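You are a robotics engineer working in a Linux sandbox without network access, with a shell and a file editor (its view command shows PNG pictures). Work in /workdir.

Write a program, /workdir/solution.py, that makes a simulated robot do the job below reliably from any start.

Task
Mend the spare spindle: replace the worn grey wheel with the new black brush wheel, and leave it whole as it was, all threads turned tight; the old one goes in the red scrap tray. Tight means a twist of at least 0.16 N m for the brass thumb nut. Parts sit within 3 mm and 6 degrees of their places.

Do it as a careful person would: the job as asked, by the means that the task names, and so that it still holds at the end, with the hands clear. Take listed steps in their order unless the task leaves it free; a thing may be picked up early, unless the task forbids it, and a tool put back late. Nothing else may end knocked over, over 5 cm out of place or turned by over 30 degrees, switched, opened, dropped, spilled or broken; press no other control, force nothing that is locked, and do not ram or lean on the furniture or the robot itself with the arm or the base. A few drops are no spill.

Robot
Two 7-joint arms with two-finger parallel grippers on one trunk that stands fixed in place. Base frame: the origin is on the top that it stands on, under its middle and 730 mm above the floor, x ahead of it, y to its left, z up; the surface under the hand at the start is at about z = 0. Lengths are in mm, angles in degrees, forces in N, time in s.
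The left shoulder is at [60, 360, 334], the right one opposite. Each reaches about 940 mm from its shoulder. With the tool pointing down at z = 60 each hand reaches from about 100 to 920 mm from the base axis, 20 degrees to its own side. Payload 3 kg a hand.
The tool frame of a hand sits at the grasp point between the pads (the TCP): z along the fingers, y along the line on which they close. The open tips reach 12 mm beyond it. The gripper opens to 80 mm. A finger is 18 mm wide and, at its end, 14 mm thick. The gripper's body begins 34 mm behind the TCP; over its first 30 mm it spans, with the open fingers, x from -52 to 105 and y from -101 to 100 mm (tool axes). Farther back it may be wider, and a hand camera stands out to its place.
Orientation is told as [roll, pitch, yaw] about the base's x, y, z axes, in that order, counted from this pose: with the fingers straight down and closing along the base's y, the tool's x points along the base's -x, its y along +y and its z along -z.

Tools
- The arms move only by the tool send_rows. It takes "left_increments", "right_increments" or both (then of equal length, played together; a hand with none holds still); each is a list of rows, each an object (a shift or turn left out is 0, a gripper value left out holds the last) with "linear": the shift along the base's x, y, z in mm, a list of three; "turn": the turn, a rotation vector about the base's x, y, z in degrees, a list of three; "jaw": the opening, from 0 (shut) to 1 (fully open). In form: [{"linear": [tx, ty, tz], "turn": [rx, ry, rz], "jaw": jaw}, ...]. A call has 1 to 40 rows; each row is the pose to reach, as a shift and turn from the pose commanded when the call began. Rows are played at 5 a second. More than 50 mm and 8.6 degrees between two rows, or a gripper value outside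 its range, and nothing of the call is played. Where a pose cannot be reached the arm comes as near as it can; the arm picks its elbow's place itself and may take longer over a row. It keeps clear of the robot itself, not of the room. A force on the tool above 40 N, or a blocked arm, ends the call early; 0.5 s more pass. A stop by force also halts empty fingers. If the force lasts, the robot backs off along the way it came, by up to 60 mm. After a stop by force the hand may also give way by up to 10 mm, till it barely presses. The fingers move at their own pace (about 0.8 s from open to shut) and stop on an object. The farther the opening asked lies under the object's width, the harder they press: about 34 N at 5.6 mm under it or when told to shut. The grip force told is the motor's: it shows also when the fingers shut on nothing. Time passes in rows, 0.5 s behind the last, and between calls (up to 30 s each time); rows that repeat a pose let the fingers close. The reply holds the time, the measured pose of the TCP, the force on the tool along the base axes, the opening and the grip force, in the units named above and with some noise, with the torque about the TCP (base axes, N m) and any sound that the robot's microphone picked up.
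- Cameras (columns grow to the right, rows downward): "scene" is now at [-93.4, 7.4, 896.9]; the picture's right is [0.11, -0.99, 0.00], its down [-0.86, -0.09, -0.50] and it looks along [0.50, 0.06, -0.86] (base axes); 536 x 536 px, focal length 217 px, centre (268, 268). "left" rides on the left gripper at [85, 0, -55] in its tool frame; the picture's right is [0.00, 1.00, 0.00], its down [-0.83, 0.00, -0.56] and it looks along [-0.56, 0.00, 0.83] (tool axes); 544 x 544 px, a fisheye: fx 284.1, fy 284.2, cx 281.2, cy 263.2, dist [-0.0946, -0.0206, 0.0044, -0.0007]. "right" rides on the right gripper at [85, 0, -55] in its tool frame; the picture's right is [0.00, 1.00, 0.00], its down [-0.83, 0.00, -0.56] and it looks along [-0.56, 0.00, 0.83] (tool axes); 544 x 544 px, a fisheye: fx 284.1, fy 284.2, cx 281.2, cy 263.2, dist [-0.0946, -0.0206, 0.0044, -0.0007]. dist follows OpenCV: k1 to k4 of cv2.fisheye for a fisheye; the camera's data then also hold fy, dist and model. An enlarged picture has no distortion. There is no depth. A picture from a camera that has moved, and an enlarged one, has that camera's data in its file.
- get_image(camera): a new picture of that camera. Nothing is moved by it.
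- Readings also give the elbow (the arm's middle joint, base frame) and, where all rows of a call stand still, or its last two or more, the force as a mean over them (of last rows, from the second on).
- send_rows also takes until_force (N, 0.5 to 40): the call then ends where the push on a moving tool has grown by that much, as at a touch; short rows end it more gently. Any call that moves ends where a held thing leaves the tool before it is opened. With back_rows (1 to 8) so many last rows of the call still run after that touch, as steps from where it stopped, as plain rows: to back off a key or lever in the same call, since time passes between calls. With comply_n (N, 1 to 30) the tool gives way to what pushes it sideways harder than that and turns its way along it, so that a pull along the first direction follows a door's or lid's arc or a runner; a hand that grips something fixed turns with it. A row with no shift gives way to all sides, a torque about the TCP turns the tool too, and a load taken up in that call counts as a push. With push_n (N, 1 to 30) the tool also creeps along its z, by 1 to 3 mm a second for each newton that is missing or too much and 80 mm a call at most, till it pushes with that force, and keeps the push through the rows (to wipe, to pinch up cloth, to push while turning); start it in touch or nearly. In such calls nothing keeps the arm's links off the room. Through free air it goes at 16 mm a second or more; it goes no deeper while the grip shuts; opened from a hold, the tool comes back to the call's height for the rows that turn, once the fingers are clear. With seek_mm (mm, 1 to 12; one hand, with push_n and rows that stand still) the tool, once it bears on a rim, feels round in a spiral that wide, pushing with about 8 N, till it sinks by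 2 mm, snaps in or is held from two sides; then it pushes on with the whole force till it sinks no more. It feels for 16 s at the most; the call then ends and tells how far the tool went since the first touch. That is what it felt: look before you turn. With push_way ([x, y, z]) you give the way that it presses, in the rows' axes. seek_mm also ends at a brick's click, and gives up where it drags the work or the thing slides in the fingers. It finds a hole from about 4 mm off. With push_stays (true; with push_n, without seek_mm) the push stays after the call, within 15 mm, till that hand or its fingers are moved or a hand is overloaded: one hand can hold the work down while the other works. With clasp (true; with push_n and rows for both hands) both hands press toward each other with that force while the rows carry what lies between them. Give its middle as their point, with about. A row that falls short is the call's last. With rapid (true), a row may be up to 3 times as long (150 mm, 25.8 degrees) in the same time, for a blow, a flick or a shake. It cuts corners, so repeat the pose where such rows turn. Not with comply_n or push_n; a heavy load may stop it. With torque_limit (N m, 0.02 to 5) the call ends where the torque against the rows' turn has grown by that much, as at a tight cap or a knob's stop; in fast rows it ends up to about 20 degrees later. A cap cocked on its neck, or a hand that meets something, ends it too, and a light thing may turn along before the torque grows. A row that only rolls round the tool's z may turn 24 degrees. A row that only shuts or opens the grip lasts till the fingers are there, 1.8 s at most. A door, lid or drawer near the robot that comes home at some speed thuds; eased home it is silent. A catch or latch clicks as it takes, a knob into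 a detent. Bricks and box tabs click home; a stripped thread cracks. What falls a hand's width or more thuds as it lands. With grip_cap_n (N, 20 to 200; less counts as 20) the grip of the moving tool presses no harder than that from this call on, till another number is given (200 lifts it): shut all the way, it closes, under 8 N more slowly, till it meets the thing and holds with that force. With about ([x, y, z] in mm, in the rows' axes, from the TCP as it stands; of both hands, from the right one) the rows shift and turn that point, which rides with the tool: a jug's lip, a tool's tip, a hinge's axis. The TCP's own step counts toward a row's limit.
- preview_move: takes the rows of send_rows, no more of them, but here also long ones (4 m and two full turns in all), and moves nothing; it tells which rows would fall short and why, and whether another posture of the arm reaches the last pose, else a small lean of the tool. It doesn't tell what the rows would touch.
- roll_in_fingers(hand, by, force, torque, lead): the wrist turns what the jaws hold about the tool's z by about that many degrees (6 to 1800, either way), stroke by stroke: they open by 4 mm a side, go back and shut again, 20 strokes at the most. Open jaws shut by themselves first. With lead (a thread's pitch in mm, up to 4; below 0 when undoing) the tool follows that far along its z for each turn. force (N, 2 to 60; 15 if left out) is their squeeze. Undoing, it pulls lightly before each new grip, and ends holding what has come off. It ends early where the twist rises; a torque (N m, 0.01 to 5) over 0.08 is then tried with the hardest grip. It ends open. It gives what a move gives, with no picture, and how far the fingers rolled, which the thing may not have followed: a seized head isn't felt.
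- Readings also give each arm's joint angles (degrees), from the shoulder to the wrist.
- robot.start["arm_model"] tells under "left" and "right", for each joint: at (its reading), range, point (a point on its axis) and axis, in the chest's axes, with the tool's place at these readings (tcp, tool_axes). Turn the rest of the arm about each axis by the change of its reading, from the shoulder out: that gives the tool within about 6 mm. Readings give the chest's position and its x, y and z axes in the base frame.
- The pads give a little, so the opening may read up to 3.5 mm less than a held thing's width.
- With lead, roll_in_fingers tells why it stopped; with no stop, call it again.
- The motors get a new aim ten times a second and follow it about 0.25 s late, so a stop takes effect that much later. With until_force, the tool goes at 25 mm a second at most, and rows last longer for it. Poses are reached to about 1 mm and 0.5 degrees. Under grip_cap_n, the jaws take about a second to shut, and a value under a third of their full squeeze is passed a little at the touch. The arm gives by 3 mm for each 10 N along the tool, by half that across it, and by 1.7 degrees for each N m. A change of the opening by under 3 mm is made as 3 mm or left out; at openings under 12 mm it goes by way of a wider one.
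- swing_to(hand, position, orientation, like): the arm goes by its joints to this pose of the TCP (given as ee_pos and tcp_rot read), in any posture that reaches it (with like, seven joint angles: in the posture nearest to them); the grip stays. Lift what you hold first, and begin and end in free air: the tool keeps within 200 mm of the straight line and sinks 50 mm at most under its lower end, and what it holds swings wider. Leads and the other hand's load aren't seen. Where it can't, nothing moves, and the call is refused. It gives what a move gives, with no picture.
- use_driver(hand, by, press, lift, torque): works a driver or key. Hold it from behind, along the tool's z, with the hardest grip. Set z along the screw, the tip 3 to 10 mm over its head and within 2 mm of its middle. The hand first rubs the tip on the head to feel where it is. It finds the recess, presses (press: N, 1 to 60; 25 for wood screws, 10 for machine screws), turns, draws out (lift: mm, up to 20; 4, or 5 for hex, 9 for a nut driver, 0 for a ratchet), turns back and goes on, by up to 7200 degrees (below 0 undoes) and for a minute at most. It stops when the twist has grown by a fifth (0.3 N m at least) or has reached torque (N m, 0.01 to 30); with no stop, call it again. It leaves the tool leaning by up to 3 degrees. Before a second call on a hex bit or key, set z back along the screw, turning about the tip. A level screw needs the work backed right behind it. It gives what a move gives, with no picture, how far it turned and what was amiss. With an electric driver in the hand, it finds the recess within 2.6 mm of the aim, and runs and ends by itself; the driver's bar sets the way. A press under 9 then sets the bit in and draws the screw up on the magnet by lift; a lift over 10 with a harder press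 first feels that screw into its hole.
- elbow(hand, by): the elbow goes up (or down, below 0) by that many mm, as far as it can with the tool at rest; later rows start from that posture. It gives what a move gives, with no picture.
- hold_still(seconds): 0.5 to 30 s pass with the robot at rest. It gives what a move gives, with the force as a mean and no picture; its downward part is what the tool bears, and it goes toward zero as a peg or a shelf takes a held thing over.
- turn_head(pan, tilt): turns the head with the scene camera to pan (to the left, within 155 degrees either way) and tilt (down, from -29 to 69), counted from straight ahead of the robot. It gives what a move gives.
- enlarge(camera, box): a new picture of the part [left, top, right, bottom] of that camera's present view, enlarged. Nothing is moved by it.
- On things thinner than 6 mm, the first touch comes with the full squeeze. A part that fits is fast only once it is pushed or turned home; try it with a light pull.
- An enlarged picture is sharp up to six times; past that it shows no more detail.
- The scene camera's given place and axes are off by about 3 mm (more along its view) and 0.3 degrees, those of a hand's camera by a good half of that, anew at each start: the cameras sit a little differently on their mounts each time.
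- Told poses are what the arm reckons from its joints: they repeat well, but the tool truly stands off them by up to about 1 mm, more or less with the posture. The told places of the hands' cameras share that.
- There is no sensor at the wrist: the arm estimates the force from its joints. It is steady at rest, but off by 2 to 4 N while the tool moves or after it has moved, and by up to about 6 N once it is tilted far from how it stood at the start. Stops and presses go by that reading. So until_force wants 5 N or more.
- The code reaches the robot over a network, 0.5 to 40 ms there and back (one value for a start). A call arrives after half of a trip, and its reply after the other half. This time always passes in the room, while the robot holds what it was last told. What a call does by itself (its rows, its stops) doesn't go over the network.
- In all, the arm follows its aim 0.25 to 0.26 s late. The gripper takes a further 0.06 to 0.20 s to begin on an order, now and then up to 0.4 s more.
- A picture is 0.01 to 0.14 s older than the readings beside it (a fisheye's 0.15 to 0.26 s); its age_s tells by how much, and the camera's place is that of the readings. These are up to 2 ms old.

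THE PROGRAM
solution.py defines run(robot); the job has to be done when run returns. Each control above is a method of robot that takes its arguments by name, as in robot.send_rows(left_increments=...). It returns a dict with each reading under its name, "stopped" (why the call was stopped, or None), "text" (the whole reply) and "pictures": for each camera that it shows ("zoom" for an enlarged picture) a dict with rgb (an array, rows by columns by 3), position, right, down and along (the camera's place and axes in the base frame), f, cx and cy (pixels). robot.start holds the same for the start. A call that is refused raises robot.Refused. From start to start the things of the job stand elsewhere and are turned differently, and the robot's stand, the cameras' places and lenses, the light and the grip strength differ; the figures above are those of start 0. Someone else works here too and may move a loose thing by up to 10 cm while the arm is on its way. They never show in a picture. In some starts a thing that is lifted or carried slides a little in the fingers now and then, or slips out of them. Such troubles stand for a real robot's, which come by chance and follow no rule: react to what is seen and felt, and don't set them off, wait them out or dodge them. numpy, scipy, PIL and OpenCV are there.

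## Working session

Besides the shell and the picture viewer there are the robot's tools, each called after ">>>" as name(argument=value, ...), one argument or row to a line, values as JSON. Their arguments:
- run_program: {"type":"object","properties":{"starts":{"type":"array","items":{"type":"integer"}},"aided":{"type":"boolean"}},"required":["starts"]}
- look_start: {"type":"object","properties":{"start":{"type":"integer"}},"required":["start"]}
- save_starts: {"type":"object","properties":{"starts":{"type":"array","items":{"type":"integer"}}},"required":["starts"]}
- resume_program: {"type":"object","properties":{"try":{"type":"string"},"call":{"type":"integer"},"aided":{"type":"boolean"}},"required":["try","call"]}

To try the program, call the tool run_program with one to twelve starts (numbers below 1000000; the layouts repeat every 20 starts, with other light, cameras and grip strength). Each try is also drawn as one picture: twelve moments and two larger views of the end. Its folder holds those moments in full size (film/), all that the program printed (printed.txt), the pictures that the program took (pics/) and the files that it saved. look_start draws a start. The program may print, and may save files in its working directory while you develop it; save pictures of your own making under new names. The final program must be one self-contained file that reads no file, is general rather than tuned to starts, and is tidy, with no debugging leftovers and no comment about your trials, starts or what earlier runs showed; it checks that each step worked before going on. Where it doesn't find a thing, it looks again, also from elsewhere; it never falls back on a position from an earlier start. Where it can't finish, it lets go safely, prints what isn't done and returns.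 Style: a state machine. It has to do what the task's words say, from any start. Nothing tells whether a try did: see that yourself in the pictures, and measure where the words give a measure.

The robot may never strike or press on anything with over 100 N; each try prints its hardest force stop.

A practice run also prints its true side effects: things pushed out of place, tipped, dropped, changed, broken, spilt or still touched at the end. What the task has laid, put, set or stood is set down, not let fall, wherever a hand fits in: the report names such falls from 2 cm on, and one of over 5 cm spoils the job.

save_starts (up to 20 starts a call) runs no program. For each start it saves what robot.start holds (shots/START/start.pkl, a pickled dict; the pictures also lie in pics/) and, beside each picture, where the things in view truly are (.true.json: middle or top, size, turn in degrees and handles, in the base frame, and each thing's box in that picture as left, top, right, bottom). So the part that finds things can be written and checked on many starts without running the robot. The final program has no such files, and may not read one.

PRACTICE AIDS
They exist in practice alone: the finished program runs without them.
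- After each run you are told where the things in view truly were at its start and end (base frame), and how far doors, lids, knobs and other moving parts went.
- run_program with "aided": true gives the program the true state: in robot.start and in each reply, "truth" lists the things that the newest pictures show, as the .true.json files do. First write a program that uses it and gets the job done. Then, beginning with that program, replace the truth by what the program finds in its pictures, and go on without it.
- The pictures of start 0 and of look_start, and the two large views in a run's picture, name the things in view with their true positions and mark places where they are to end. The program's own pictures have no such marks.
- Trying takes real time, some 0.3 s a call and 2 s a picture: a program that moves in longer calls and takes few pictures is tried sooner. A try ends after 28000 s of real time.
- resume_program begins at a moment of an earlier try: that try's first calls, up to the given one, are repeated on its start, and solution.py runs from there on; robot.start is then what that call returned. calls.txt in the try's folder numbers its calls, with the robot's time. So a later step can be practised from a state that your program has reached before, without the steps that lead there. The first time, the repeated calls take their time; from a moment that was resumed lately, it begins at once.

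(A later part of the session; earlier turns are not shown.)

View /workdir/pics/m0.png

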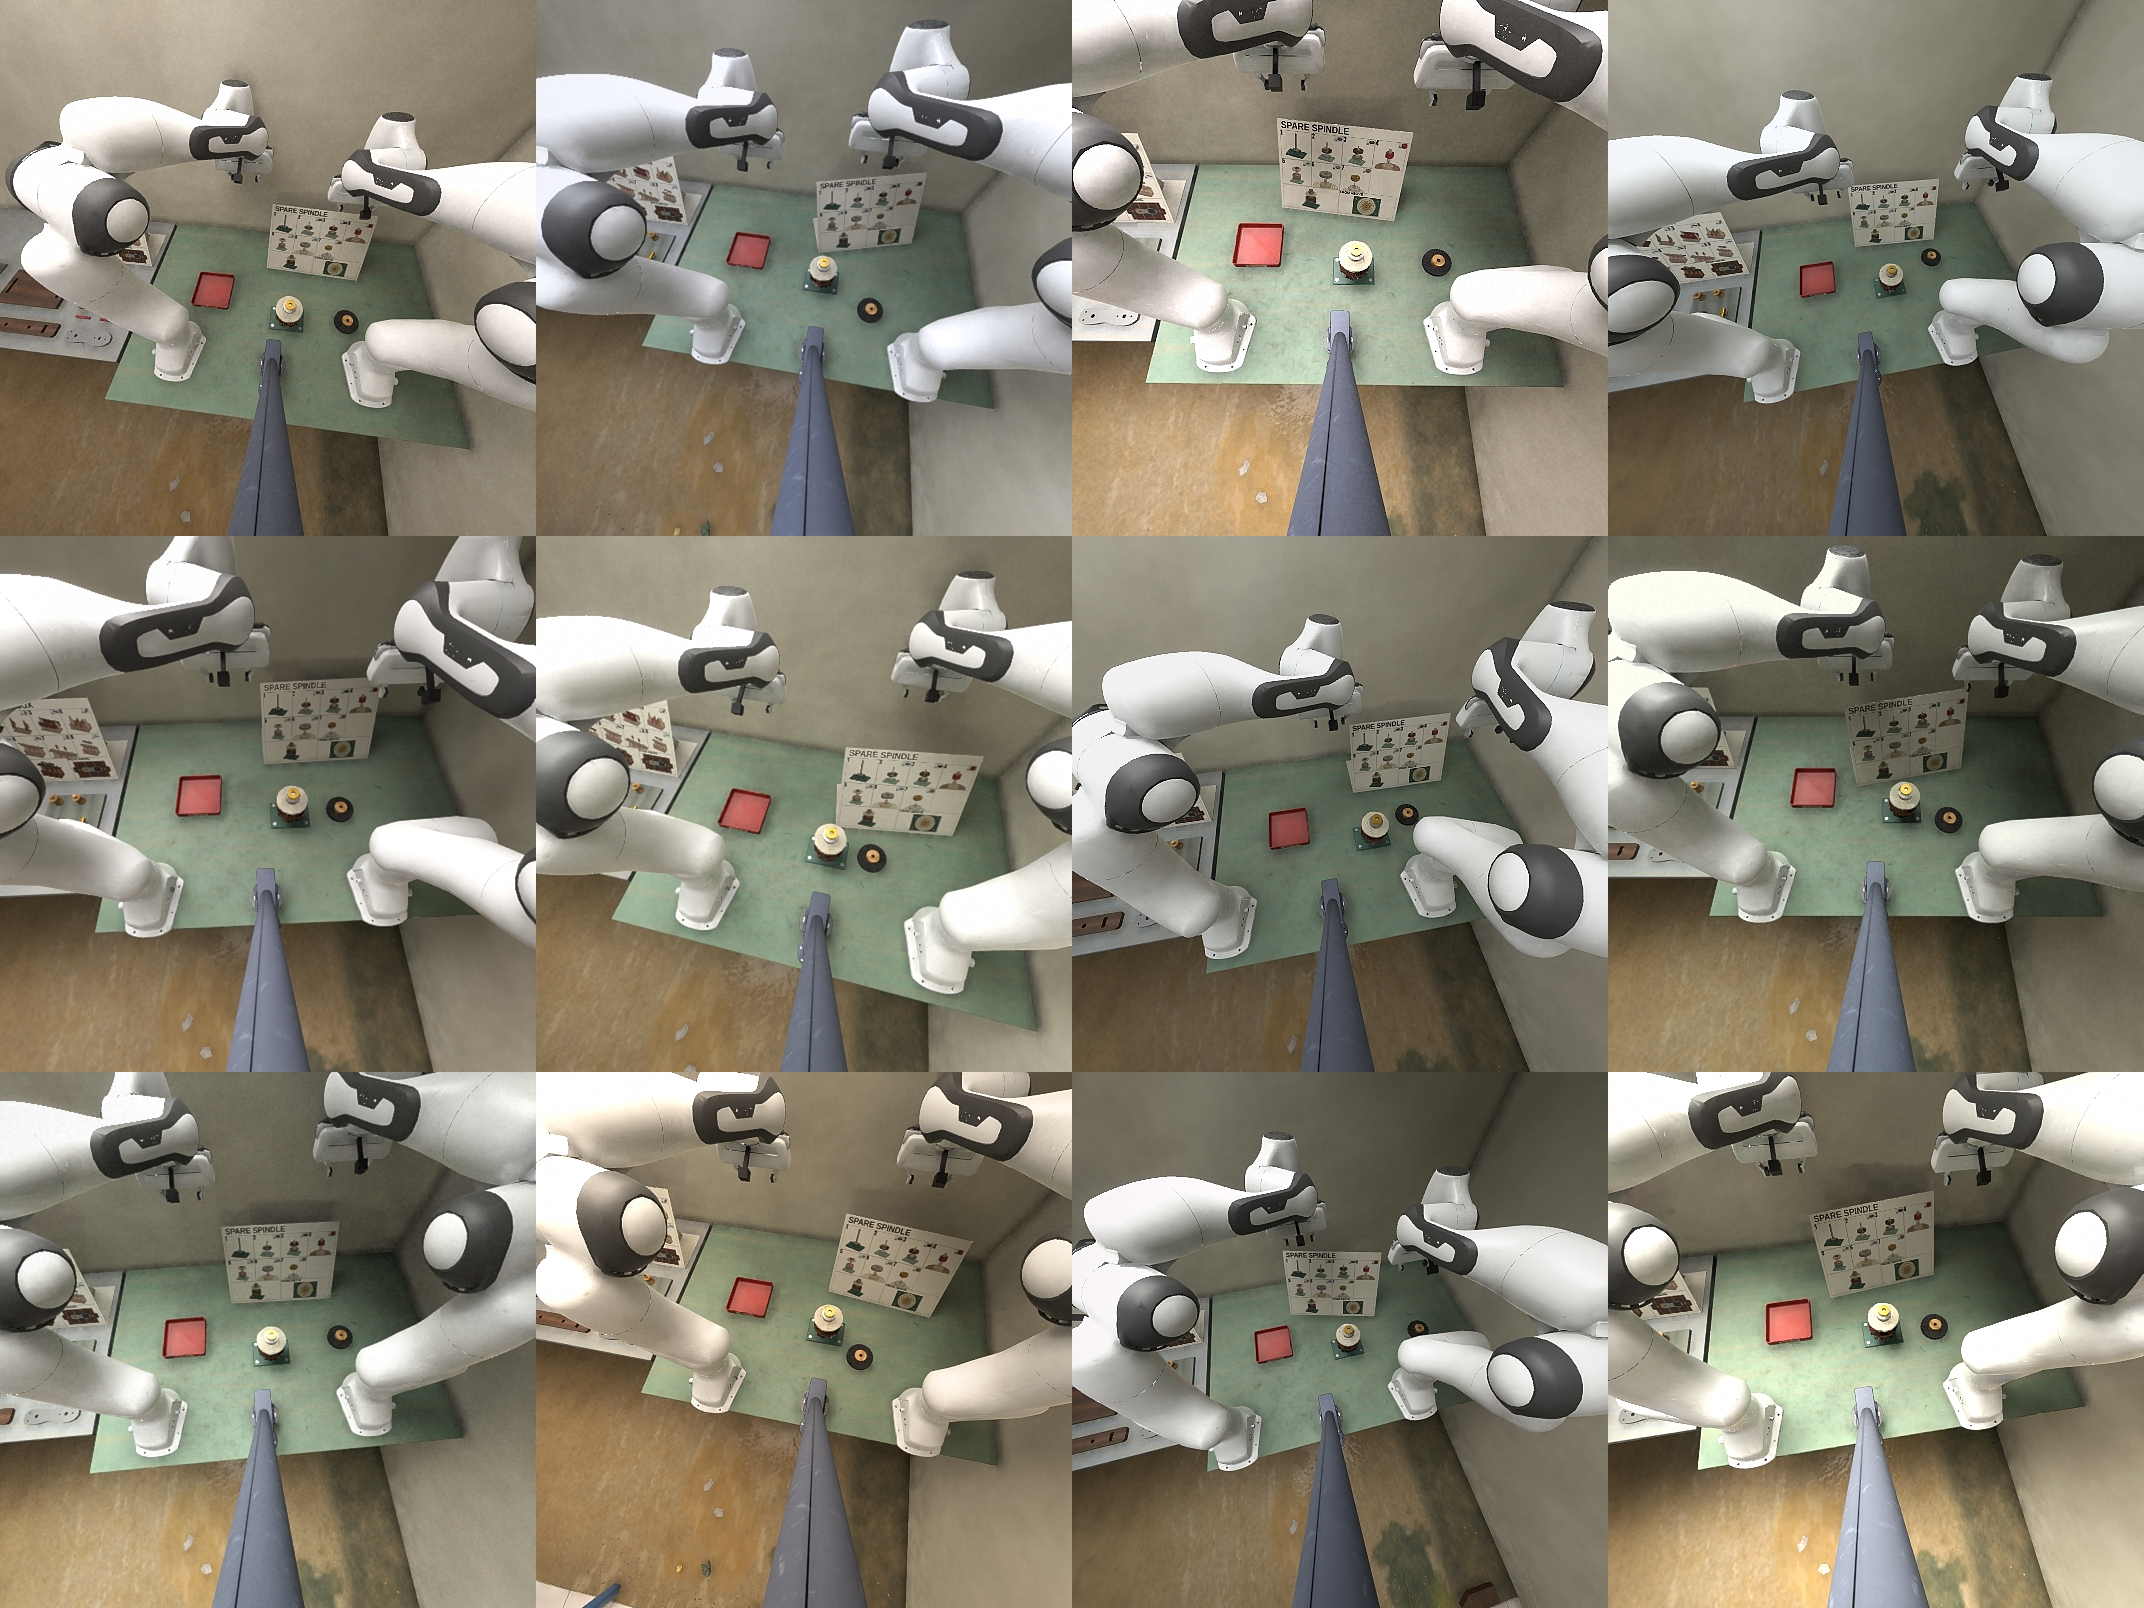

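```bash
cd /workdir; mkdir -p dev; cat > dev/lib.py <<'EOF'
import numpy as np, cv2
from scipy.spatial.transform import Rotation as Rot
R0=np.diag([-1.,1.,-1.])
def rot_of(rpy): return Rot.from_euler('xyz',rpy,degrees=True).as_matrix()@R0
def project(pic,P):
    P=np.asarray(P,float); d=P-pic['position']
    x,y,z=d@pic['right'],d@pic['down'],d@pic['along']
    if pic.get('model')=='fisheye':
        r=np.hypot(x,y)+1e-9; th=np.arctan2(r,z); k=pic['dist']
        td=th*(1+k[0]*th**2+k[1]*th**4+k[2]*th**6+k[3]*th**8)
        return np.stack([pic['cx']+pic['f']*td*x/r,pic['cy']+pic['fy']*td*y/r],-1)
    return np.stack([pic['cx']+pic['f']*x/z,pic['cy']+pic.get('fy',pic['f'])*y/z],-1)
class H:
    def __init__(s,robot):
        s.r=robot; s.last=robot.start
        s.p={h:np.array(robot.start[h+'_ee_pos']) for h in('left','right')}
        s.R={h:rot_of(robot.start[h+'_tcp_rot']) for h in('left','right')}
    def show(s,rep,h,tag=''):
        s.last=rep
        print(tag,'t',rep['clock'],'pos',rep[h+'_ee_pos'],'rot',rep[h+'_tcp_rot'],'F',rep[h+'_ft_force'],'T',rep[h+'_torque'],'w',rep[h+'_width'],'ff',rep[h+'_finger_force'],'q',rep[h+'_joint angles'],'stop',rep['stopped'])
    def sync(s,h):
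        s.p[h]=np.array(s.last[h+'_ee_pos']); s.R[h]=rot_of(s.last[h+'_tcp_rot'])
    def go(s,h,p=None,rpy=None,jaw=None,step=40,hold=0,tag='',**kw):
        p=s.p[h] if p is None else np.array(p,float); R=s.R[h] if rpy is None else rot_of(rpy)
        d=p-s.p[h]; w=Rot.from_matrix(R@s.R[h].T).as_rotvec(degrees=True)
        n=int(max(1,np.ceil(np.linalg.norm(d)/step),np.ceil(np.linalg.norm(w)/8)))
        rows=[]
        for i in list(range(1,n+1))+[n]*hold:
            row={'linear':list(d*i/n),'turn':list(w*i/n)}
            if jaw is not None: row['jaw']=jaw
            rows.append(row)
        rep=s.r.send_rows(**{h+'_increments':rows},**kw)
        s.show(rep,h,tag)
        if rep['stopped']: s.sync(h)
        else: s.p[h]=p; s.R[h]=R
        return rep
    def zoom(s,cam,P,half,pic=None):
        pic=pic or s.r.get_image(camera=cam)['pictures'][cam]
        u,v=project(pic,P)
        return s.r.enlarge(camera=cam,box=[int(u-half),int(v-half),int(u+half),int(v+half)])
def truth(rep):
    t=rep['truth']
    if isinstance(t,dict): t=t['things']
    return {x['name']:x for x in t}
EOF
cat > dev/e1.py <<'EOF'
def run(robot):
    h=H(robot); T=truth(robot.start)
    print(robot.start['truth'])
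    sp=np.array(T['brass thumb nut']['centre']); lf=np.array(T['leaflet']['centre'])
    pic=robot.start['pictures']['scene']
    r=h.zoom('scene',lf,75,pic); print(r['text']); print({k:v for k,v in r['pictures']['zoom'].items() if k!='rgb'}, r['pictures']['zoom']['rgb'].shape)
    h.zoom('scene',sp-[0,0,60],40,pic)
    h.zoom('scene',T['black brush wheel']['centre'],40,pic)
    # look from the right hand
    rep=h.go('right',[330,-250,400],[0,0,90]); print(rep['text']); print(rep['pictures'].keys())
    rep=h.go('right',[sp[0],sp[1]-130,230],[0,0,90])
    h.zoom('right',sp-[0,0,70],100)
    rep=h.go('right',[sp[0],sp[1]-130,200],[45,0,0])
    rep=h.go('right',[sp[0],sp[1]-130,160],[0,-40,90])
    h.zoom('right',sp-[0,0,70],130)
    h.zoom('right',sp,50)
    rep=h.go('right',[sp[0],sp[1]-130,330],[0,-20,0])
    pic=robot.get_image(camera='right')['pictures']['right']
    h.zoom('right',lf+[0,0,0],190,pic)
EOF
cat dev/lib.py dev/e1.py > solution.py
```

```text
(no output)
```

>>> run_program(
  starts=[2],
  aided=true,
)

```text
start 2: the program crashed; ended at 11 s after 16 calls; force stops 0; side effects: none; picture: runs/002_start2/film.png
truly, at the start (base frame, mm): black brush wheel middle [266.0, -331.0, 15.0], turned -44.0 degrees; brown brush wheel middle [235.0, -45.0, 85.0], turned -90.0 degrees; calico mop middle [235.0, -45.0, 131.0], turned -90.0 degrees; clamp flange middle [235.0, -45.0, 151.0], turned -90.0 degrees; brass thumb nut middle [235.0, -45.0, 164.0], turned -90.0 degrees; worn grey wheel middle [235.0, -45.0, 55.0], turned -90.0 degrees; spindle scrap top [325.0, 285.0, 4.0], turned -90.0 degrees; leaflet middle [554.0, -1.0, 133.0], turned -98.0 degrees
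truly, at the end (base frame, mm): black brush wheel middle [266.0, -331.0, 15.0], turned -44.0 degrees; brown brush wheel middle [235.0, -45.0, 85.0], turned -90.0 degrees; calico mop middle [235.0, -45.0, 131.0], turned -90.0 degrees; clamp flange middle [235.0, -45.0, 151.0], turned -90.0 degrees; brass thumb nut middle [235.0, -45.0, 164.0], turned -90.0 degrees; worn grey wheel middle [235.0, -45.0, 55.0], turned -90.0 degrees; spindle scrap top [325.0, 285.0, 4.0], turned -90.0 degrees; leaflet middle [554.0, -1.0, 133.0], turned -98.0 degrees
983.5, 'cx': 264.4, 'cy': 625.3, 'age_s': 0.117} (536, 536, 3)
 t 3.0 pos [329.9, -250.1, 399.4] rot [-0.2, -0.2, 90.2] F [0.6, -0.5, -0.8] T [0.22, 0.08, 0.02] w 79.9 ff 0.1 q [28.1, -50.4, -4.6, 151.4, -3.5, 78.7, -64.4] stop None
clock: 3.0
left_ee_pos: [565.2, 140.7, 421.1]
left_tcp_rot: [0.0, 0.0, 0.0]
left_ft_force: [-0.2, 0.1, 0.4]
left_torque: [-0.01, -0.02, 0.02]
left_width: 79.9
left_finger_force: 0.0
left_joint angles: [18.6, -2.2, 4.8, 107.9, 0.2, 74.2, 23.3]
left_elbow: [123.9, 331.0, 652.9]
right_ee_pos: [329.9, -250.1, 399.4]
right_tcp_rot: [-0.2, -0.2, 90.2]
right_ft_force: [0.6, -0.5, -0.8]
right_torque: [0.22, 0.08, 0.02]
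right_width: 79.9
right_finger_force: 0.1
right_joint angles: [28.1, -50.4, -4.6, 151.4, -3.5, 78.7, -64.4]
right_elbow: [-105.0, -455.9, 599.0]
right joints allow a turn about the tool's z of: [230.0, -200.0]
chest position: [0.0, -0.0, 334.0]
chest axes: [[1.0, 0.0, 0.0], [0.0, 1.0, 0.0], [0.0, 0.0, 1.0]]
head pan, tilt: [0.4, 68.8]
dict_keys([])
 t 5.2 pos [234.8, -175.3, 230.2] rot [0.0, 0.2, 90.0] F [0.7, 0.5, 0.4] T [0.02, 0.04, -0.06] w 79.9 ff 0.2 q [8.0, -64.8, 47.1, 173.7, 44.9, 69.2, -76.9] stop None
 t 7.2 pos [236.5, -174.1, 216.9] rot [20.6, -9.2, 49.0] F [1.4, -0.3, -1.5] T [0.16, 0.15, 0.03] w 79.9 ff 0.1 q [-29.9, -98.4, 63.9, 173.8, 80.9, 117.7, -69.5] stop None
 t 7.9 pos [237.9, -174.1, 217.0] rot [19.8, -9.8, 50.1] F [0.8, 0.5, -0.3] T [0.08, 0.12, 0.2] w 79.9 ff 0.0 q [-29.6, -98.5, 64.0, 173.8, 81.1, 117.1, -70.5] stop None
 t 11.0 pos [237.5, -173.9, 387.4] rot [7.0, 5.7, -39.4] F [0.7, 1.3, -1.2] T [-0.11, 0.13, -0.19] w 79.9 ff 0.0 q [-22.7, -85.1, 35.4, 155.2, 46.0, 106.3, 34.2] stop None
Traceback (most recent call last):
  File "solution.py", line 63, in run
    h.zoom('right',lf+[0,0,0],190,pic)
    ~~~~~~^^^^^^^^^^^^^^^^^^^^^^^^^^^^
  File "solution.py", line 40, in zoom
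    return s.r.enlarge(camera=cam,box=[int(u-half),int(v-half),int(u+half),int(v+half)])
           ~~~~~~~~~~~^^^^^^^^^^^^^^^^^^^^^^^^^^^^^^^^^^^^^^^^^^^^^^^^^^^^^^^^^^^^^^^^^^
Refused: 643 is not a number from 0 to 544
```

```bash
cd /workdir; ls -R runs/002_start2; cat runs/002_start2/calls.txt | cut -c1-200; head -c 3000 runs/002_start2/printed.txt
```

```text
runs/002_start2:
calls.txt
film
film.png
pics
printed.txt
solution.py

runs/002_start2/film:
00_0s.png
01_0s.png
02_5s.png
03_5s.png
04_5s.png
05_5s.png
06_11s.png
07_11s.png
08_11s.png
09_11s.png
10_11s.png
11_11s.png

runs/002_start2/pics:
000_left.json
000_left.png
000_right.json
000_right.png
000_scene.json
000_scene.png
001_zoom.json
001_zoom.png
002_zoom.json
002_zoom.png
003_zoom.json
003_zoom.png
007_right.json
007_right.png
008_zoom.json
008_zoom.png
011_right.json
011_right.png
012_zoom.json
012_zoom.png
013_right.json
013_right.png
014_zoom.json
014_zoom.png
017_right.json
017_right.png
1 0.1 s enlarge
2 0.1 s enlarge
3 0.1 s enlarge
4 3.0 s send_rows
5 5.2 s send_rows
6 5.2 s get_image
7 5.3 s enlarge
8 7.2 s send_rows
9 7.9 s send_rows
10 8.0 s get_image
11 8.0 s enlarge
12 8.0 s get_image
13 8.1 s enlarge
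14 11.0 s send_rows
15 11.0 s get_image
[{'name': 'black brush wheel', 'centre': [266.0, -331.0, 15.0], 'size': [98.0, 98.0, 30.0], 'yaw': -44.0, 'tilt': 0, 'foot_top_z': [0.0, 30.0]}, {'name': 'brown brush wheel', 'centre': [235.0, -45.0, 85.0], 'size': [98.0, 98.0, 30.0], 'yaw': -90.0, 'tilt': 0, 'foot_top_z': [70.0, 100.0]}, {'name': 'calico mop', 'centre': [235.0, -45.0, 131.0], 'size': [98.0, 98.0, 30.0], 'yaw': -90.0, 'tilt': 0, 'foot_top_z': [116.0, 146.0]}, {'name': 'clamp flange', 'centre': [235.0, -45.0, 151.0], 'size': [48.0, 48.0, 9.0], 'yaw': -90.0, 'tilt': 0, 'foot_top_z': [146.0, 155.0]}, {'name': 'brass thumb nut', 'centre': [235.0, -45.0, 164.0], 'size': [36.0, 36.0, 17.0], 'yaw': -90.0, 'tilt': 0, 'foot_top_z': [156.0, 173.0]}, {'name': 'worn grey wheel', 'centre': [235.0, -45.0, 55.0], 'size': [98.0, 98.0, 30.0], 'yaw': -90.0, 'tilt': 0, 'foot_top_z': [40.0, 70.0]}, {'name': 'spindle scrap', 'top': [325.0, 285.0, 4.0], 'size': [154.0, 154.0], 'yaw': -90.0}, {'name': 'leaflet', 'centre': [554.0, -1.0, 133.0], 'size': [420.0, 193.0, 265.0], 'yaw': -98.0, 'tilt': 0, 'foot_top_z': [0.0, 265.0]}]
3.57 times; it has an f, cx and cy of its own
{'position': array([-1.041e+02,  5.000e-01,  8.872e+02]), 'right': array([ 0.0078, -1.    ,  0.    ]), 'down': array([-0.932 , -0.0073, -0.3624]), 'along': array([ 0.3623,  0.0028, -0.932 ]), 'f': 983.5, 'cx': 264.4, 'cy': 625.3, 'age_s': 0.117} (536, 536, 3)
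 t 3.0 pos [329.9, -250.1, 399.4] rot [-0.2, -0.2, 90.2] F [0.6, -0.5, -0.8] T [0.22, 0.08, 0.02] w 79.9 ff 0.1 q [28.1, -50.4, -4.6, 151.4, -3.5, 78.7, -64.4] stop None
clock: 3.0
left_ee_pos: [565.2, 140.7, 421.1]
left_tcp_rot: [0.0, 0.0, 0.0]
left_ft_force: [-0.2, 0.1, 0.4]
left_torque: [-0.01, -0.02, 0.02]
left_width: 79.9
left_finger_force: 0.0
left_joint angles: [18.6, -2.2, 4.8, 107.9, 0.2, 74.2, 23.3]
left_elbow: [123.9, 331.0, 652.9]
right_ee_pos: [329.9, -250.1, 399.4]
right_tcp_rot: [-0.2, -0.2, 90.2]
right_ft_force: [0.6, -0.5, -0.8]
right_torque: [0.22, 0.08, 0.02]
right_width: 79.9
right_finger_force: 0.1
right_joint angles: [28.1, -50.4, -4.6, 151.4, -3.5, 78.7, -64.4]
right_elbow: [-105.0, -455.9, 599.0]
right joints allow a turn about the tool's z of: [230.0, -200.0]
chest position: [0.0, -0.0, 334.0]
chest axes: [[1.0, 0.0, 0.0], [0.0, 1.0, 0.0], [0.0, 0.0, 1.0]]
head pan, tilt: [0.4, 68.8]
dict_keys([])
 t 5.2 pos [234.8, -175.3, 230.2] rot [0.0, 0.2, 90.0] F [0.7, 0.5, 0.4] T [0.02, 0.04, -0.06] w 79.9 ff 0.2 q [8.0, -64.8, 47.1, 173.7, 44.9, 69.2, -76.9] stop None
 t 7.2 pos [236.5, -174.1, 216.9] rot [20.6, -9.2, 49.0] F [1.4, -0.3, -1.5] T [0.16, 0.15, 0.03] w 79.9 ff 0.1 q [-29.9, -98.4, 63.9, 173.8, 80.9, 117.7, -69.5] stop None
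 t 7.9 pos [237.9, -174.1, 217.0] rot [19.8, -9.8, 50.1] F [0.8, 0.5, -0.3] T [0.08, 0.12, 0.2] w 79.9 ff 0.0 q [-29.6, -98.5, 64.0, 173.8, 81.1, 117.1, -70.5] stop None
 t 11.0 pos [237.5, -173.9, 387.4] rot [7.0, 5.7, -39.4] F [0.7, 1.3, -1.2] T [-0.11, 0.13, -0.19] w 79.9 ff 0.0 q [-22.7, -85.1, 35.4, 155.2, 46.0, 106.3, 34.2] 
```

```bash
cd /workdir; cat > dev/mont.py <<'EOF'
import sys
from PIL import Image, ImageDraw
out=sys.argv[1]; cols=int(sys.argv[2]); fs=sys.argv[3:]
S=int(__import__('os').environ.get('S',544))
rows=(len(fs)+cols-1)//cols
W=Image.new('RGB',(S*cols,S*rows))
for i,f in enumerate(fs):
    im=Image.open(f).convert('RGB'); k=S/max(im.size)
    if abs(k-1)>0.03: im=im.resize((int(im.width*k),int(im.height*k)),Image.LANCZOS)
    ImageDraw.Draw(im).text((3,3),'/'.join(f.split('/')[-3:]),fill=(255,255,0))
    W.paste(im,((i%cols)*S,(i//cols)*S))
W.save(out)
EOF
cd runs/002_start2/pics; python3 /workdir/dev/mont.py /workdir/pics/m.png 3 001_zoom.png 002_zoom.png 003_zoom.png 007_right.png 008_zoom.png 012_zoom.png
```

```text
(no output)
```

View /workdir/pics/m.png

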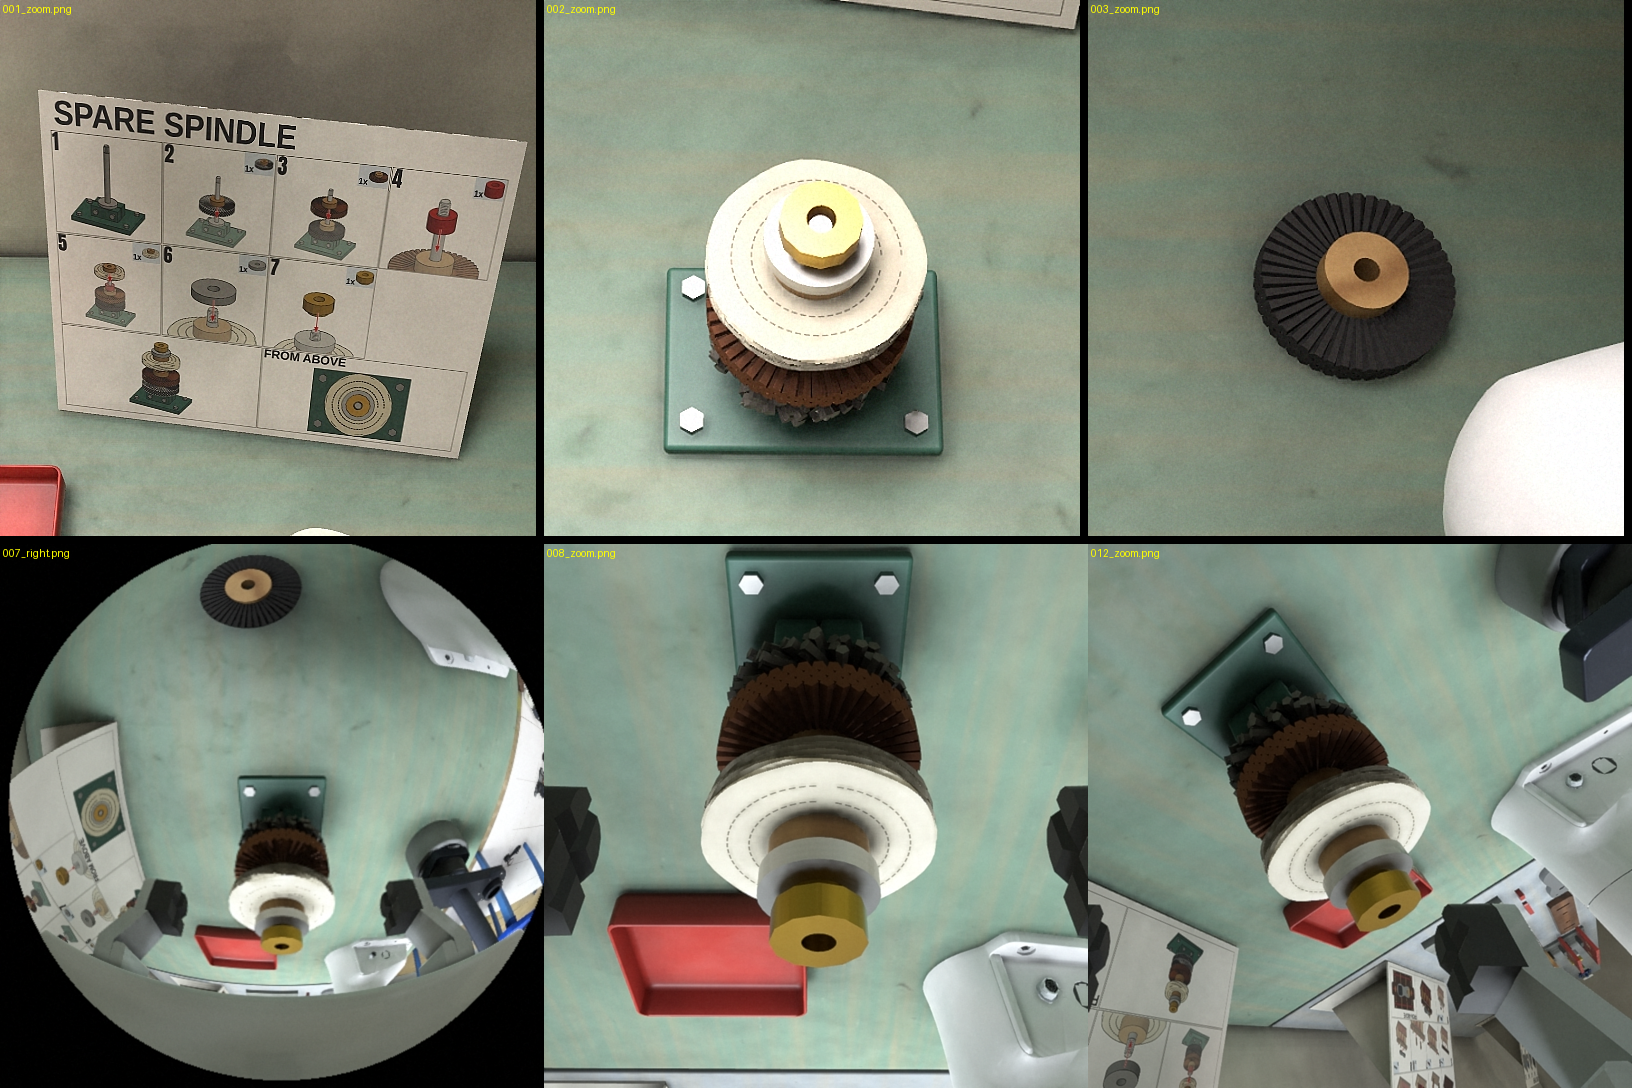

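```bash
cd /workdir; cat > dev/e2.py <<'EOF'
def run(robot):
    h=H(robot); T=truth(robot.start)
    sp=np.array(T['brass thumb nut']['centre']); lf=np.array(T['leaflet']['centre'])
    pic=robot.start['pictures']['scene']
    u,v=project(pic,lf)
    for du,dv in((-35,-20),(35,-15),(-35,25),(35,30)):
        robot.enlarge(camera='scene',box=[int(u+du-38),int(v+dv-38),int(u+du+38),int(v+dv+38)])
    h.go('left',[sp[0],sp[1]+150,380],[0,0,-90])
    h.go('left',[sp[0],sp[1]+150,150],[0,0,-90])
    h.zoom('left',sp-[0,0,70],110)
    h.go('left',[sp[0],sp[1]+120,60],[0,0,-90])
    h.zoom('left',sp-[0,0,70],130)
    h.go('left',[sp[0],sp[1]+150,250],[0,0,-90])
    h.go('left',[sp[0],sp[1],230],[0,0,-90])
    h.zoom('left',sp,70)
    h.go('left',[sp[0],sp[1],169],hold=2)
    h.zoom('left',sp,90)
    h.go('left',jaw=0,hold=4)
    h.zoom('left',sp,90)
    h.go('left',jaw=0.6,hold=2)
    for i in range(3):
        r=robot.roll_in_fingers(hand='left',by=-1800,force=15,lead=-1.5,torque=1.0)
        print(r['text']); print(r.keys())
        h.show(r,'left'); h.sync('left')
        h.zoom('left',sp,90)
        if r['left_width']<37: break
EOF
cat dev/lib.py dev/e2.py > solution.py
```

```text
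(no output)
```

>>> run_program(
  starts=[2],
  aided=true,
)

```text
start 2: the program crashed; ended at 6 s after 11 calls; force stops 0; side effects: none; picture: runs/003_start2/film.png
truly, at the start (base frame, mm): black brush wheel middle [266.0, -331.0, 15.0], turned -44.0 degrees; brown brush wheel middle [235.0, -45.0, 85.0], turned -90.0 degrees; calico mop middle [235.0, -45.0, 131.0], turned -90.0 degrees; clamp flange middle [235.0, -45.0, 151.0], turned -90.0 degrees; brass thumb nut middle [235.0, -45.0, 164.0], turned -90.0 degrees; worn grey wheel middle [235.0, -45.0, 55.0], turned -90.0 degrees; spindle scrap top [325.0, 285.0, 4.0], turned -90.0 degrees; leaflet middle [554.0, -1.0, 133.0], turned -98.0 degrees
truly, at the end (base frame, mm): black brush wheel middle [266.0, -331.0, 15.0], turned -44.0 degrees; brown brush wheel middle [235.0, -45.0, 85.0], turned -90.0 degrees; red spacer middle [235.0, -45.0, 108.0], turned -90.0 degrees; calico mop middle [235.0, -45.0, 131.0], turned -90.0 degrees; clamp flange middle [235.0, -45.0, 151.0], turned -90.0 degrees; brass thumb nut middle [235.0, -45.0, 164.0], turned -90.0 degrees; worn grey wheel middle [235.0, -45.0, 55.0], turned -90.0 degrees; spindle scrap top [325.0, 285.0, 4.0], turned -90.0 degrees; red scrap tray middle [325.0, 285.0, 15.0], turned -90.0 degrees; leaflet middle [554.0, -1.0, 133.0], turned -98.0 degrees
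 t 3.1 pos [234.4, 105.1, 379.6] rot [0.1, 0.0, -90.2] F [-0.7, 0.3, -0.2] T [-0.04, -0.09, 0.06] w 79.9 ff 0.0 q [45.0, -46.8, 8.7, 152.0, 6.5, 74.5, -41.0] stop None
 t 4.8 pos [233.9, 105.4, 149.4] rot [-0.2, 0.1, -90.0] F [-2.3, -0.3, 2.2] T [0.11, -0.32, -0.02] w 79.9 ff 0.0 q [45.3, -20.1, 13.2, 172.1, 9.7, 28.0, -40.9] stop None
 t 6.0 pos [234.6, 74.3, 60.7] rot [0.0, 0.2, -90.0] F [-1.9, 0.2, 2.2] T [0.03, -0.18, -0.08] w 79.9 ff 0.1 q [42.5, 6.8, 12.8, 166.1, -11.9, 7.6, -23.0] stop None
Traceback (most recent call last):
  File "solution.py", line 56, in run
    h.zoom('left',sp-[0,0,70],130)
    ~~~~~~^^^^^^^^^^^^^^^^^^^^^^^^
  File "solution.py", line 40, in zoom
    return s.r.enlarge(camera=cam,box=[int(u-half),int(v-half),int(u+half),int(v+half)])
           ~~~~~~~~~~~^^^^^^^^^^^^^^^^^^^^^^^^^^^^^^^^^^^^^^^^^^^^^^^^^^^^^^^^^^^^^^^^^^
Refused: 619 is not a number from 0 to 544
```

```bash
cd /workdir; python3 - <<'EOF'
s=open('dev/lib.py').read()
s=s.replace("        u,v=project(pic,P)\n","        u,v=np.clip(project(pic,P),half,pic['rgb'].shape[0]-half)\n")
open('dev/lib.py','w').write(s)
EOF
cat dev/lib.py dev/e2.py > solution.py; cd runs/003_start2/pics; ls; python3 /workdir/dev/mont.py /workdir/pics/m.png 3 $(ls *.png | grep -v ^000 | head -6)
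```

```text
000_left.json
000_left.png
000_right.json
000_right.png
000_scene.json
000_scene.png
001_zoom.json
001_zoom.png
002_zoom.json
002_zoom.png
003_zoom.json
003_zoom.png
004_zoom.json
004_zoom.png
007_left.json
007_left.png
008_zoom.json
008_zoom.png
011_left.json
011_left.png
```

View /workdir/pics/m.png

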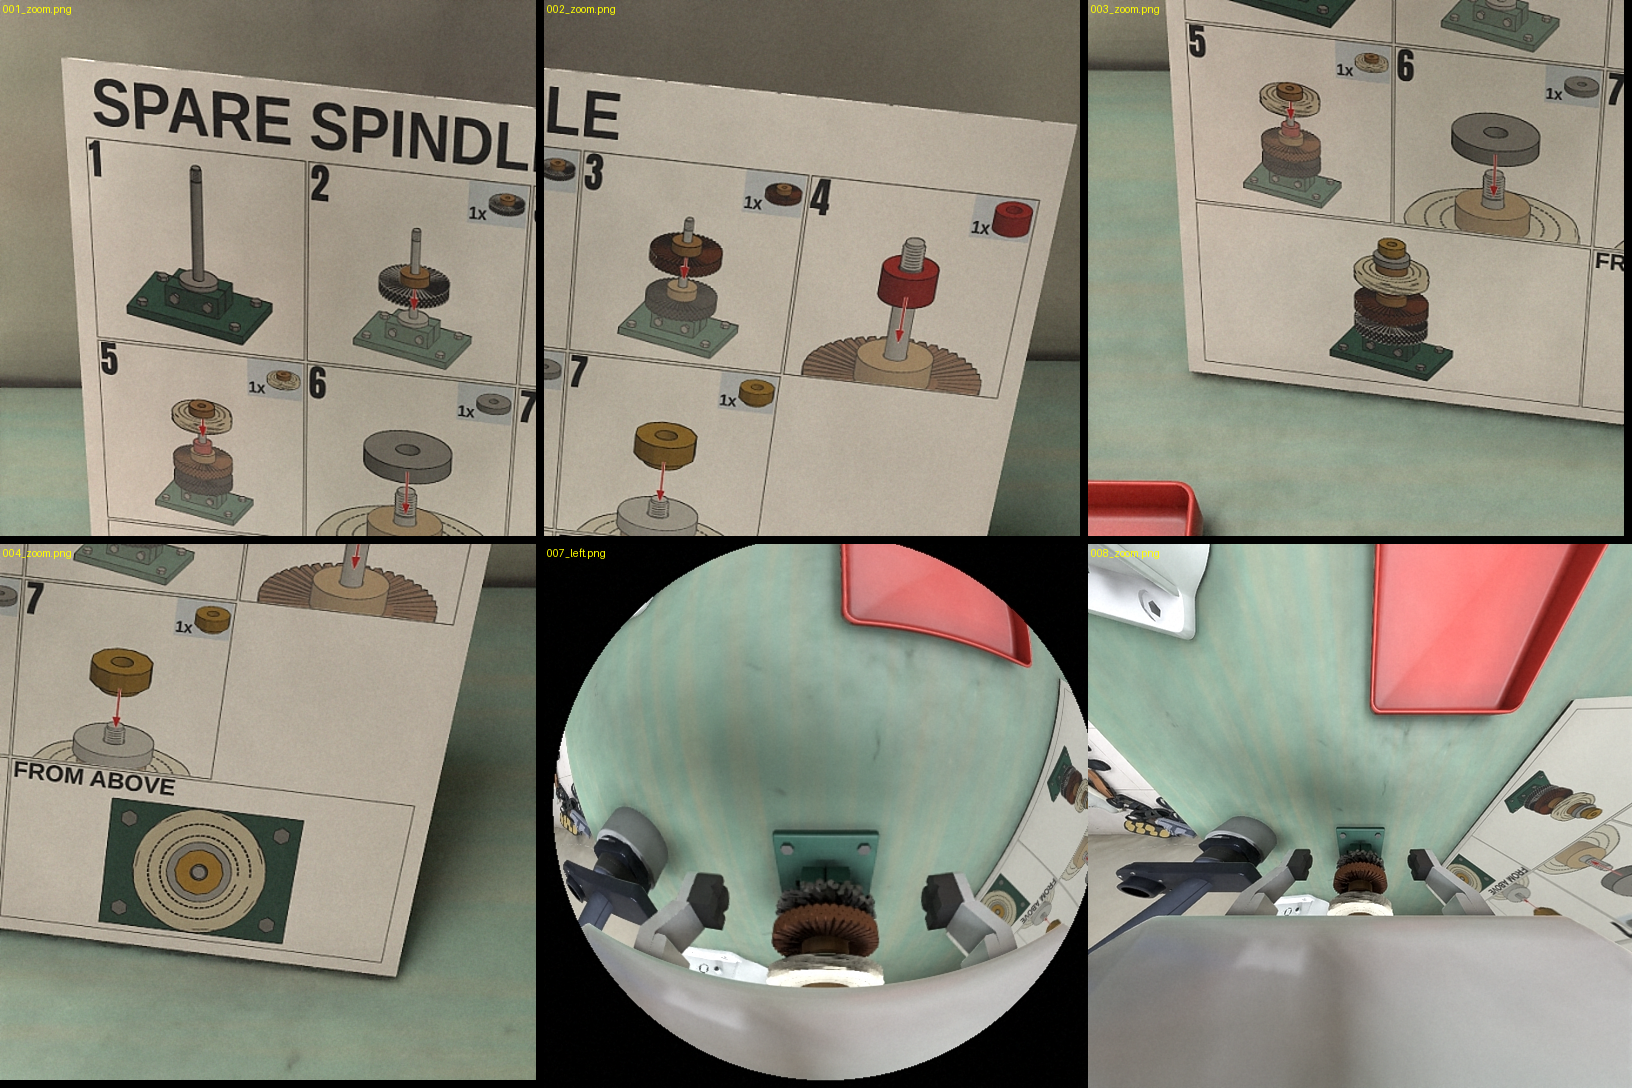

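>>> run_program(
  starts=[2],
  aided=true,
)

```text
start 2: the program ran to its end; ended at 207 s after 31 calls; force stops 0; side effects: none; picture: runs/004_start2/film.png
truly, at the start (base frame, mm): black brush wheel middle [266.0, -331.0, 15.0], turned -44.0 degrees; brown brush wheel middle [235.0, -45.0, 85.0], turned -90.0 degrees; calico mop middle [235.0, -45.0, 131.0], turned -90.0 degrees; clamp flange middle [235.0, -45.0, 151.0], turned -90.0 degrees; brass thumb nut middle [235.0, -45.0, 164.0], turned -90.0 degrees; worn grey wheel middle [235.0, -45.0, 55.0], turned -90.0 degrees; spindle scrap top [325.0, 285.0, 4.0], turned -90.0 degrees; leaflet middle [554.0, -1.0, 133.0], turned -98.0 degrees
truly, at the end (base frame, mm): black brush wheel middle [266.0, -331.0, 15.0], turned -44.0 degrees; brown brush wheel middle [235.0, -45.0, 85.0], turned -90.0 degrees; calico mop middle [235.0, -45.0, 131.0], turned -90.0 degrees; clamp flange middle [235.0, -45.0, 151.0], turned -90.0 degrees; brass thumb nut middle [235.0, -45.0, 174.0], turned 16.0 degrees; worn grey wheel middle [235.0, -45.0, 55.0], turned -90.0 degrees; spindle scrap top [325.0, 285.0, 4.0], turned -90.0 degrees; leaflet middle [554.0, -1.0, 133.0], turned -98.0 degrees; red scrap tray middle [325.0, 285.0, 15.0], turned -90.0 degrees
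ee_pos: [469.7, -249.0, 455.9]
right_tcp_rot: [0.0, 0.0, -0.1]
right_ft_force: [0.1, -0.3, -0.4]
right_mean force: [0.13, -0.35, -0.49]
right_torque: [0.09, -0.02, 0.04]
right_width: 79.9
right_finger_force: 0.1
right_joint angles: [5.6, -24.8, 7.9, 125.6, 3.4, 79.0, 12.2]
right_elbow: [1.0, -353.9, 655.0]
chest position: [0.0, -0.0, 334.0]
chest axes: [[1.0, 0.0, 0.0], [0.0, 1.0, 0.0], [0.0, 0.0, 1.0]]
head pan, tilt: [0.4, 68.8]
fingers rolled: -720.0
strokes: 5
dict_keys(['stopped', 'text', 'clock', 'left_ee_pos', 'left_tcp_rot', 'left_ft_force', 'left_mean force', 'left_torque', 'left_width', 'left_finger_force', 'left_joint angles', 'left_elbow', 'right_ee_pos', 'right_tcp_rot', 'right_ft_force', 'right_mean force', 'right_torque', 'right_width', 'right_finger_force', 'right_joint angles', 'right_elbow', 'chest position', 'chest axes', 'head pan, tilt', 'fingers rolled', 'strokes', 'truth', 'pictures'])
 t 143.0 pos [234.5, -45.6, 175.6] rot [0.3, -0.5, 30.5] F [-0.8, 0.9, 1.2] T [-0.14, 0.1, 0.0] w 53.8 ff 0.0 q [31.1, -2.9, 36.1, 147.9, 2.3, 34.8, 95.7] stop None
clock: 207.2
left_ee_pos: [235.2, -45.0, 178.3]
left_tcp_rot: [0.3, -0.4, 30.5]
left_ft_force: [-1.6, 1.5, 0.9]
left_mean force: [-1.72, 1.53, 0.93]
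left_torque: [-0.05, -0.08, -0.17]
left_width: 53.5
left_finger_force: 0.0
left_joint angles: [30.5, -3.4, 36.6, 147.8, 2.9, 35.3, 95.1]
left_elbow: [76.0, 293.9, 653.1]
right_ee_pos: [469.7, -249.0, 455.9]
right_tcp_rot: [0.0, 0.0, -0.1]
right_ft_force: [0.3, -0.3, -0.4]
right_mean force: [0.36, -0.35, -0.46]
right_torque: [0.1, 0.0, 0.04]
right_width: 79.9
right_finger_force: 0.1
right_joint angles: [5.6, -24.8, 7.9, 125.6, 3.4, 79.0, 12.2]
right_elbow: [1.0, -353.9, 655.0]
chest position: [0.0, -0.0, 334.0]
chest axes: [[1.0, 0.0, 0.0], [0.0, 1.0, 0.0], [0.0, 0.0, 1.0]]
head pan, tilt: [0.4, 68.8]
fingers rolled: -720.0
strokes: 5
dict_keys(['stopped', 'text', 'clock', 'left_ee_pos', 'left_tcp_rot', 'left_ft_force', 'left_mean force', 'left_torque', 'left_width', 'left_finger_force', 'left_joint angles', 'left_elbow', 'right_ee_pos', 'right_tcp_rot', 'right_ft_force', 'right_mean force', 'right_torque', 'right_width', 'right_finger_force', 'right_joint angles', 'right_elbow', 'chest position', 'chest axes', 'head pan, tilt', 'fingers rolled', 'strokes', 'truth', 'pictures'])
 t 207.2 pos [235.2, -45.0, 178.3] rot [0.3, -0.4, 30.5] F [-1.6, 1.5, 0.9] T [-0.05, -0.08, -0.17] w 53.5 ff 0.0 q [30.5, -3.4, 36.6, 147.8, 2.9, 35.3, 95.1] stop None
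```

```bash
cd /workdir/runs/004_start2; grep -v -E '^(right_|chest|head|dict_keys)' printed.txt | cut -c1-250; ls pics; cd pics;  python3 /workdir/dev/mont.py /workdir/pics/m.png 3 $(ls *.png | grep -v ^00 | tail -n +3| head -9)
```

```text
 t 3.2 pos [234.2, 104.9, 380.0] rot [0.2, 0.0, -90.1] F [-1.0, -1.2, 0.6] T [0.08, -0.02, 0.02] w 79.9 ff 0.0 q [45.0, -46.8, 8.8, 151.9, 6.5, 74.5, -40.8] stop None
 t 4.9 pos [234.7, 105.4, 149.7] rot [0.1, 0.2, -89.9] F [-2.6, 0.6, 1.2] T [0.0, -0.29, 0.03] w 79.9 ff 0.0 q [45.1, -20.1, 13.4, 172.1, 9.4, 27.9, -40.6] stop None
 t 6.2 pos [234.8, 74.4, 60.3] rot [0.2, 0.1, -90.0] F [-1.3, -0.4, 1.9] T [-0.01, -0.09, -0.03] w 79.9 ff 0.1 q [42.0, 6.9, 12.9, 166.1, -13.9, 7.3, -21.4] stop None
 t 7.8 pos [234.1, 104.7, 249.3] rot [0.2, -0.1, -90.0] F [-1.8, 0.9, 1.2] T [-0.09, -0.18, -0.01] w 79.9 ff 0.2 q [43.8, -38.9, 13.4, 166.9, 10.6, 51.5, -42.3] stop None
 t 9.1 pos [234.6, -44.9, 229.3] rot [0.1, 0.3, -89.9] F [-0.4, 0.0, 1.4] T [-0.1, 0.01, -0.06] w 79.9 ff 0.2 q [42.7, -10.2, 24.3, 145.9, 5.7, 43.9, -27.4] stop None
 t 10.5 pos [234.6, -44.8, 169.2] rot [0.1, 0.0, -89.9] F [-0.3, -0.4, 0.9] T [0.03, -0.02, 0.02] w 79.9 ff 0.0 q [41.6, -1.8, 25.2, 148.5, 1.2, 33.2, -24.1] stop None
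 t 12.5 pos [235.1, -45.1, 169.4] rot [0.2, 0.0, -89.9] F [2.1, -0.9, 0.6] T [0.03, -0.08, -0.07] w 35.5 ff 34.2 q [41.6, -1.8, 25.2, 148.4, 1.1, 33.1, -24.0] stop None
 t 13.8 pos [234.4, -45.1, 169.2] rot [0.2, 0.0, -89.9] F [-1.2, -0.5, 0.6] T [0.01, -0.16, -0.07] w 47.5 ff 0.1 q [41.6, -1.8, 25.3, 148.5, 1.2, 33.1, -24.0] stop None
clock: 80.2
left_ee_pos: [235.4, -45.1, 172.2]
left_tcp_rot: [-0.2, -0.3, 30.1]
left_ft_force: [-2.0, 0.1, 0.6]
left_mean force: [-1.96, 0.08, 0.57]
left_torque: [0.06, -0.22, 0.06]
left_width: 54.7
left_finger_force: 0.1
left_joint angles: [33.0, -2.5, 33.9, 148.4, 1.9, 33.5, 95.4]
left_elbow: [81.0, 292.0, 653.1]
fingers rolled: -840.0
strokes: 6
 t 80.2 pos [235.4, -45.1, 172.2] rot [-0.2, -0.3, 30.1] F [-2.0, 0.1, 0.6] T [0.06, -0.22, 0.06] w 54.7 ff 0.1 q [33.0, -2.5, 33.9, 148.4, 1.9, 33.5, 95.4] stop None
clock: 143.0
left_ee_pos: [234.5, -45.6, 175.6]
left_tcp_rot: [0.3, -0.5, 30.5]
left_ft_force: [-0.8, 0.9, 1.2]
left_mean force: [-0.84, 0.95, 1.21]
left_torque: [-0.14, 0.1, 0.0]
left_width: 53.8
left_finger_force: 0.0
left_joint angles: [31.1, -2.9, 36.1, 147.9, 2.3, 34.8, 95.7]
left_elbow: [78.0, 291.9, 653.1]
fingers rolled: -720.0
strokes: 5
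 t 143.0 pos [234.5, -45.6, 175.6] rot [0.3, -0.5, 30.5] F [-0.8, 0.9, 1.2] T [-0.14, 0.1, 0.0] w 53.8 ff 0.0 q [31.1, -2.9, 36.1, 147.9, 2.3, 34.8, 95.7] stop None
clock: 207.2
left_ee_pos: [235.2, -45.0, 178.3]
left_tcp_rot: [0.3, -0.4, 30.5]
left_ft_force: [-1.6, 1.5, 0.9]
left_mean force: [-1.72, 1.53, 0.93]
left_torque: [-0.05, -0.08, -0.17]
left_width: 53.5
left_finger_force: 0.0
left_joint angles: [30.5, -3.4, 36.6, 147.8, 2.9, 35.3, 95.1]
left_elbow: [76.0, 293.9, 653.1]
fingers rolled: -720.0
strokes: 5
 t 207.2 pos [235.2, -45.0, 178.3] rot [0.3, -0.4, 30.5] F [-1.6, 1.5, 0.9] T [-0.05, -0.08, -0.17] w 53.5 ff 0.0 q [30.5, -3.4, 36.6, 147.8, 2.9, 35.3, 95.1] stop None
000_left.json
000_left.png
000_right.json
000_right.png
000_scene.json
000_scene.png
001_zoom.json
001_zoom.png
002_zoom.json
002_zoom.png
003_zoom.json
003_zoom.png
004_zoom.json
004_zoom.png
007_left.json
007_left.png
008_zoom.json
008_zoom.png
011_left.json
011_left.png
012_zoom.json
012_zoom.png
015_left.json
015_left.png
016_zoom.json
016_zoom.png
018_left.json
018_left.png
019_zoom.json
019_zoom.png
022_left.json
022_left.png
023_zoom.json
023_zoom.png
027_left.json
027_left.png
028_zoom.json
028_zoom.png
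031_left.json
031_left.png
032_zoom.json
032_zoom.png
035_left.json
035_left.png
036_zoom.json
036_zoom.png
```

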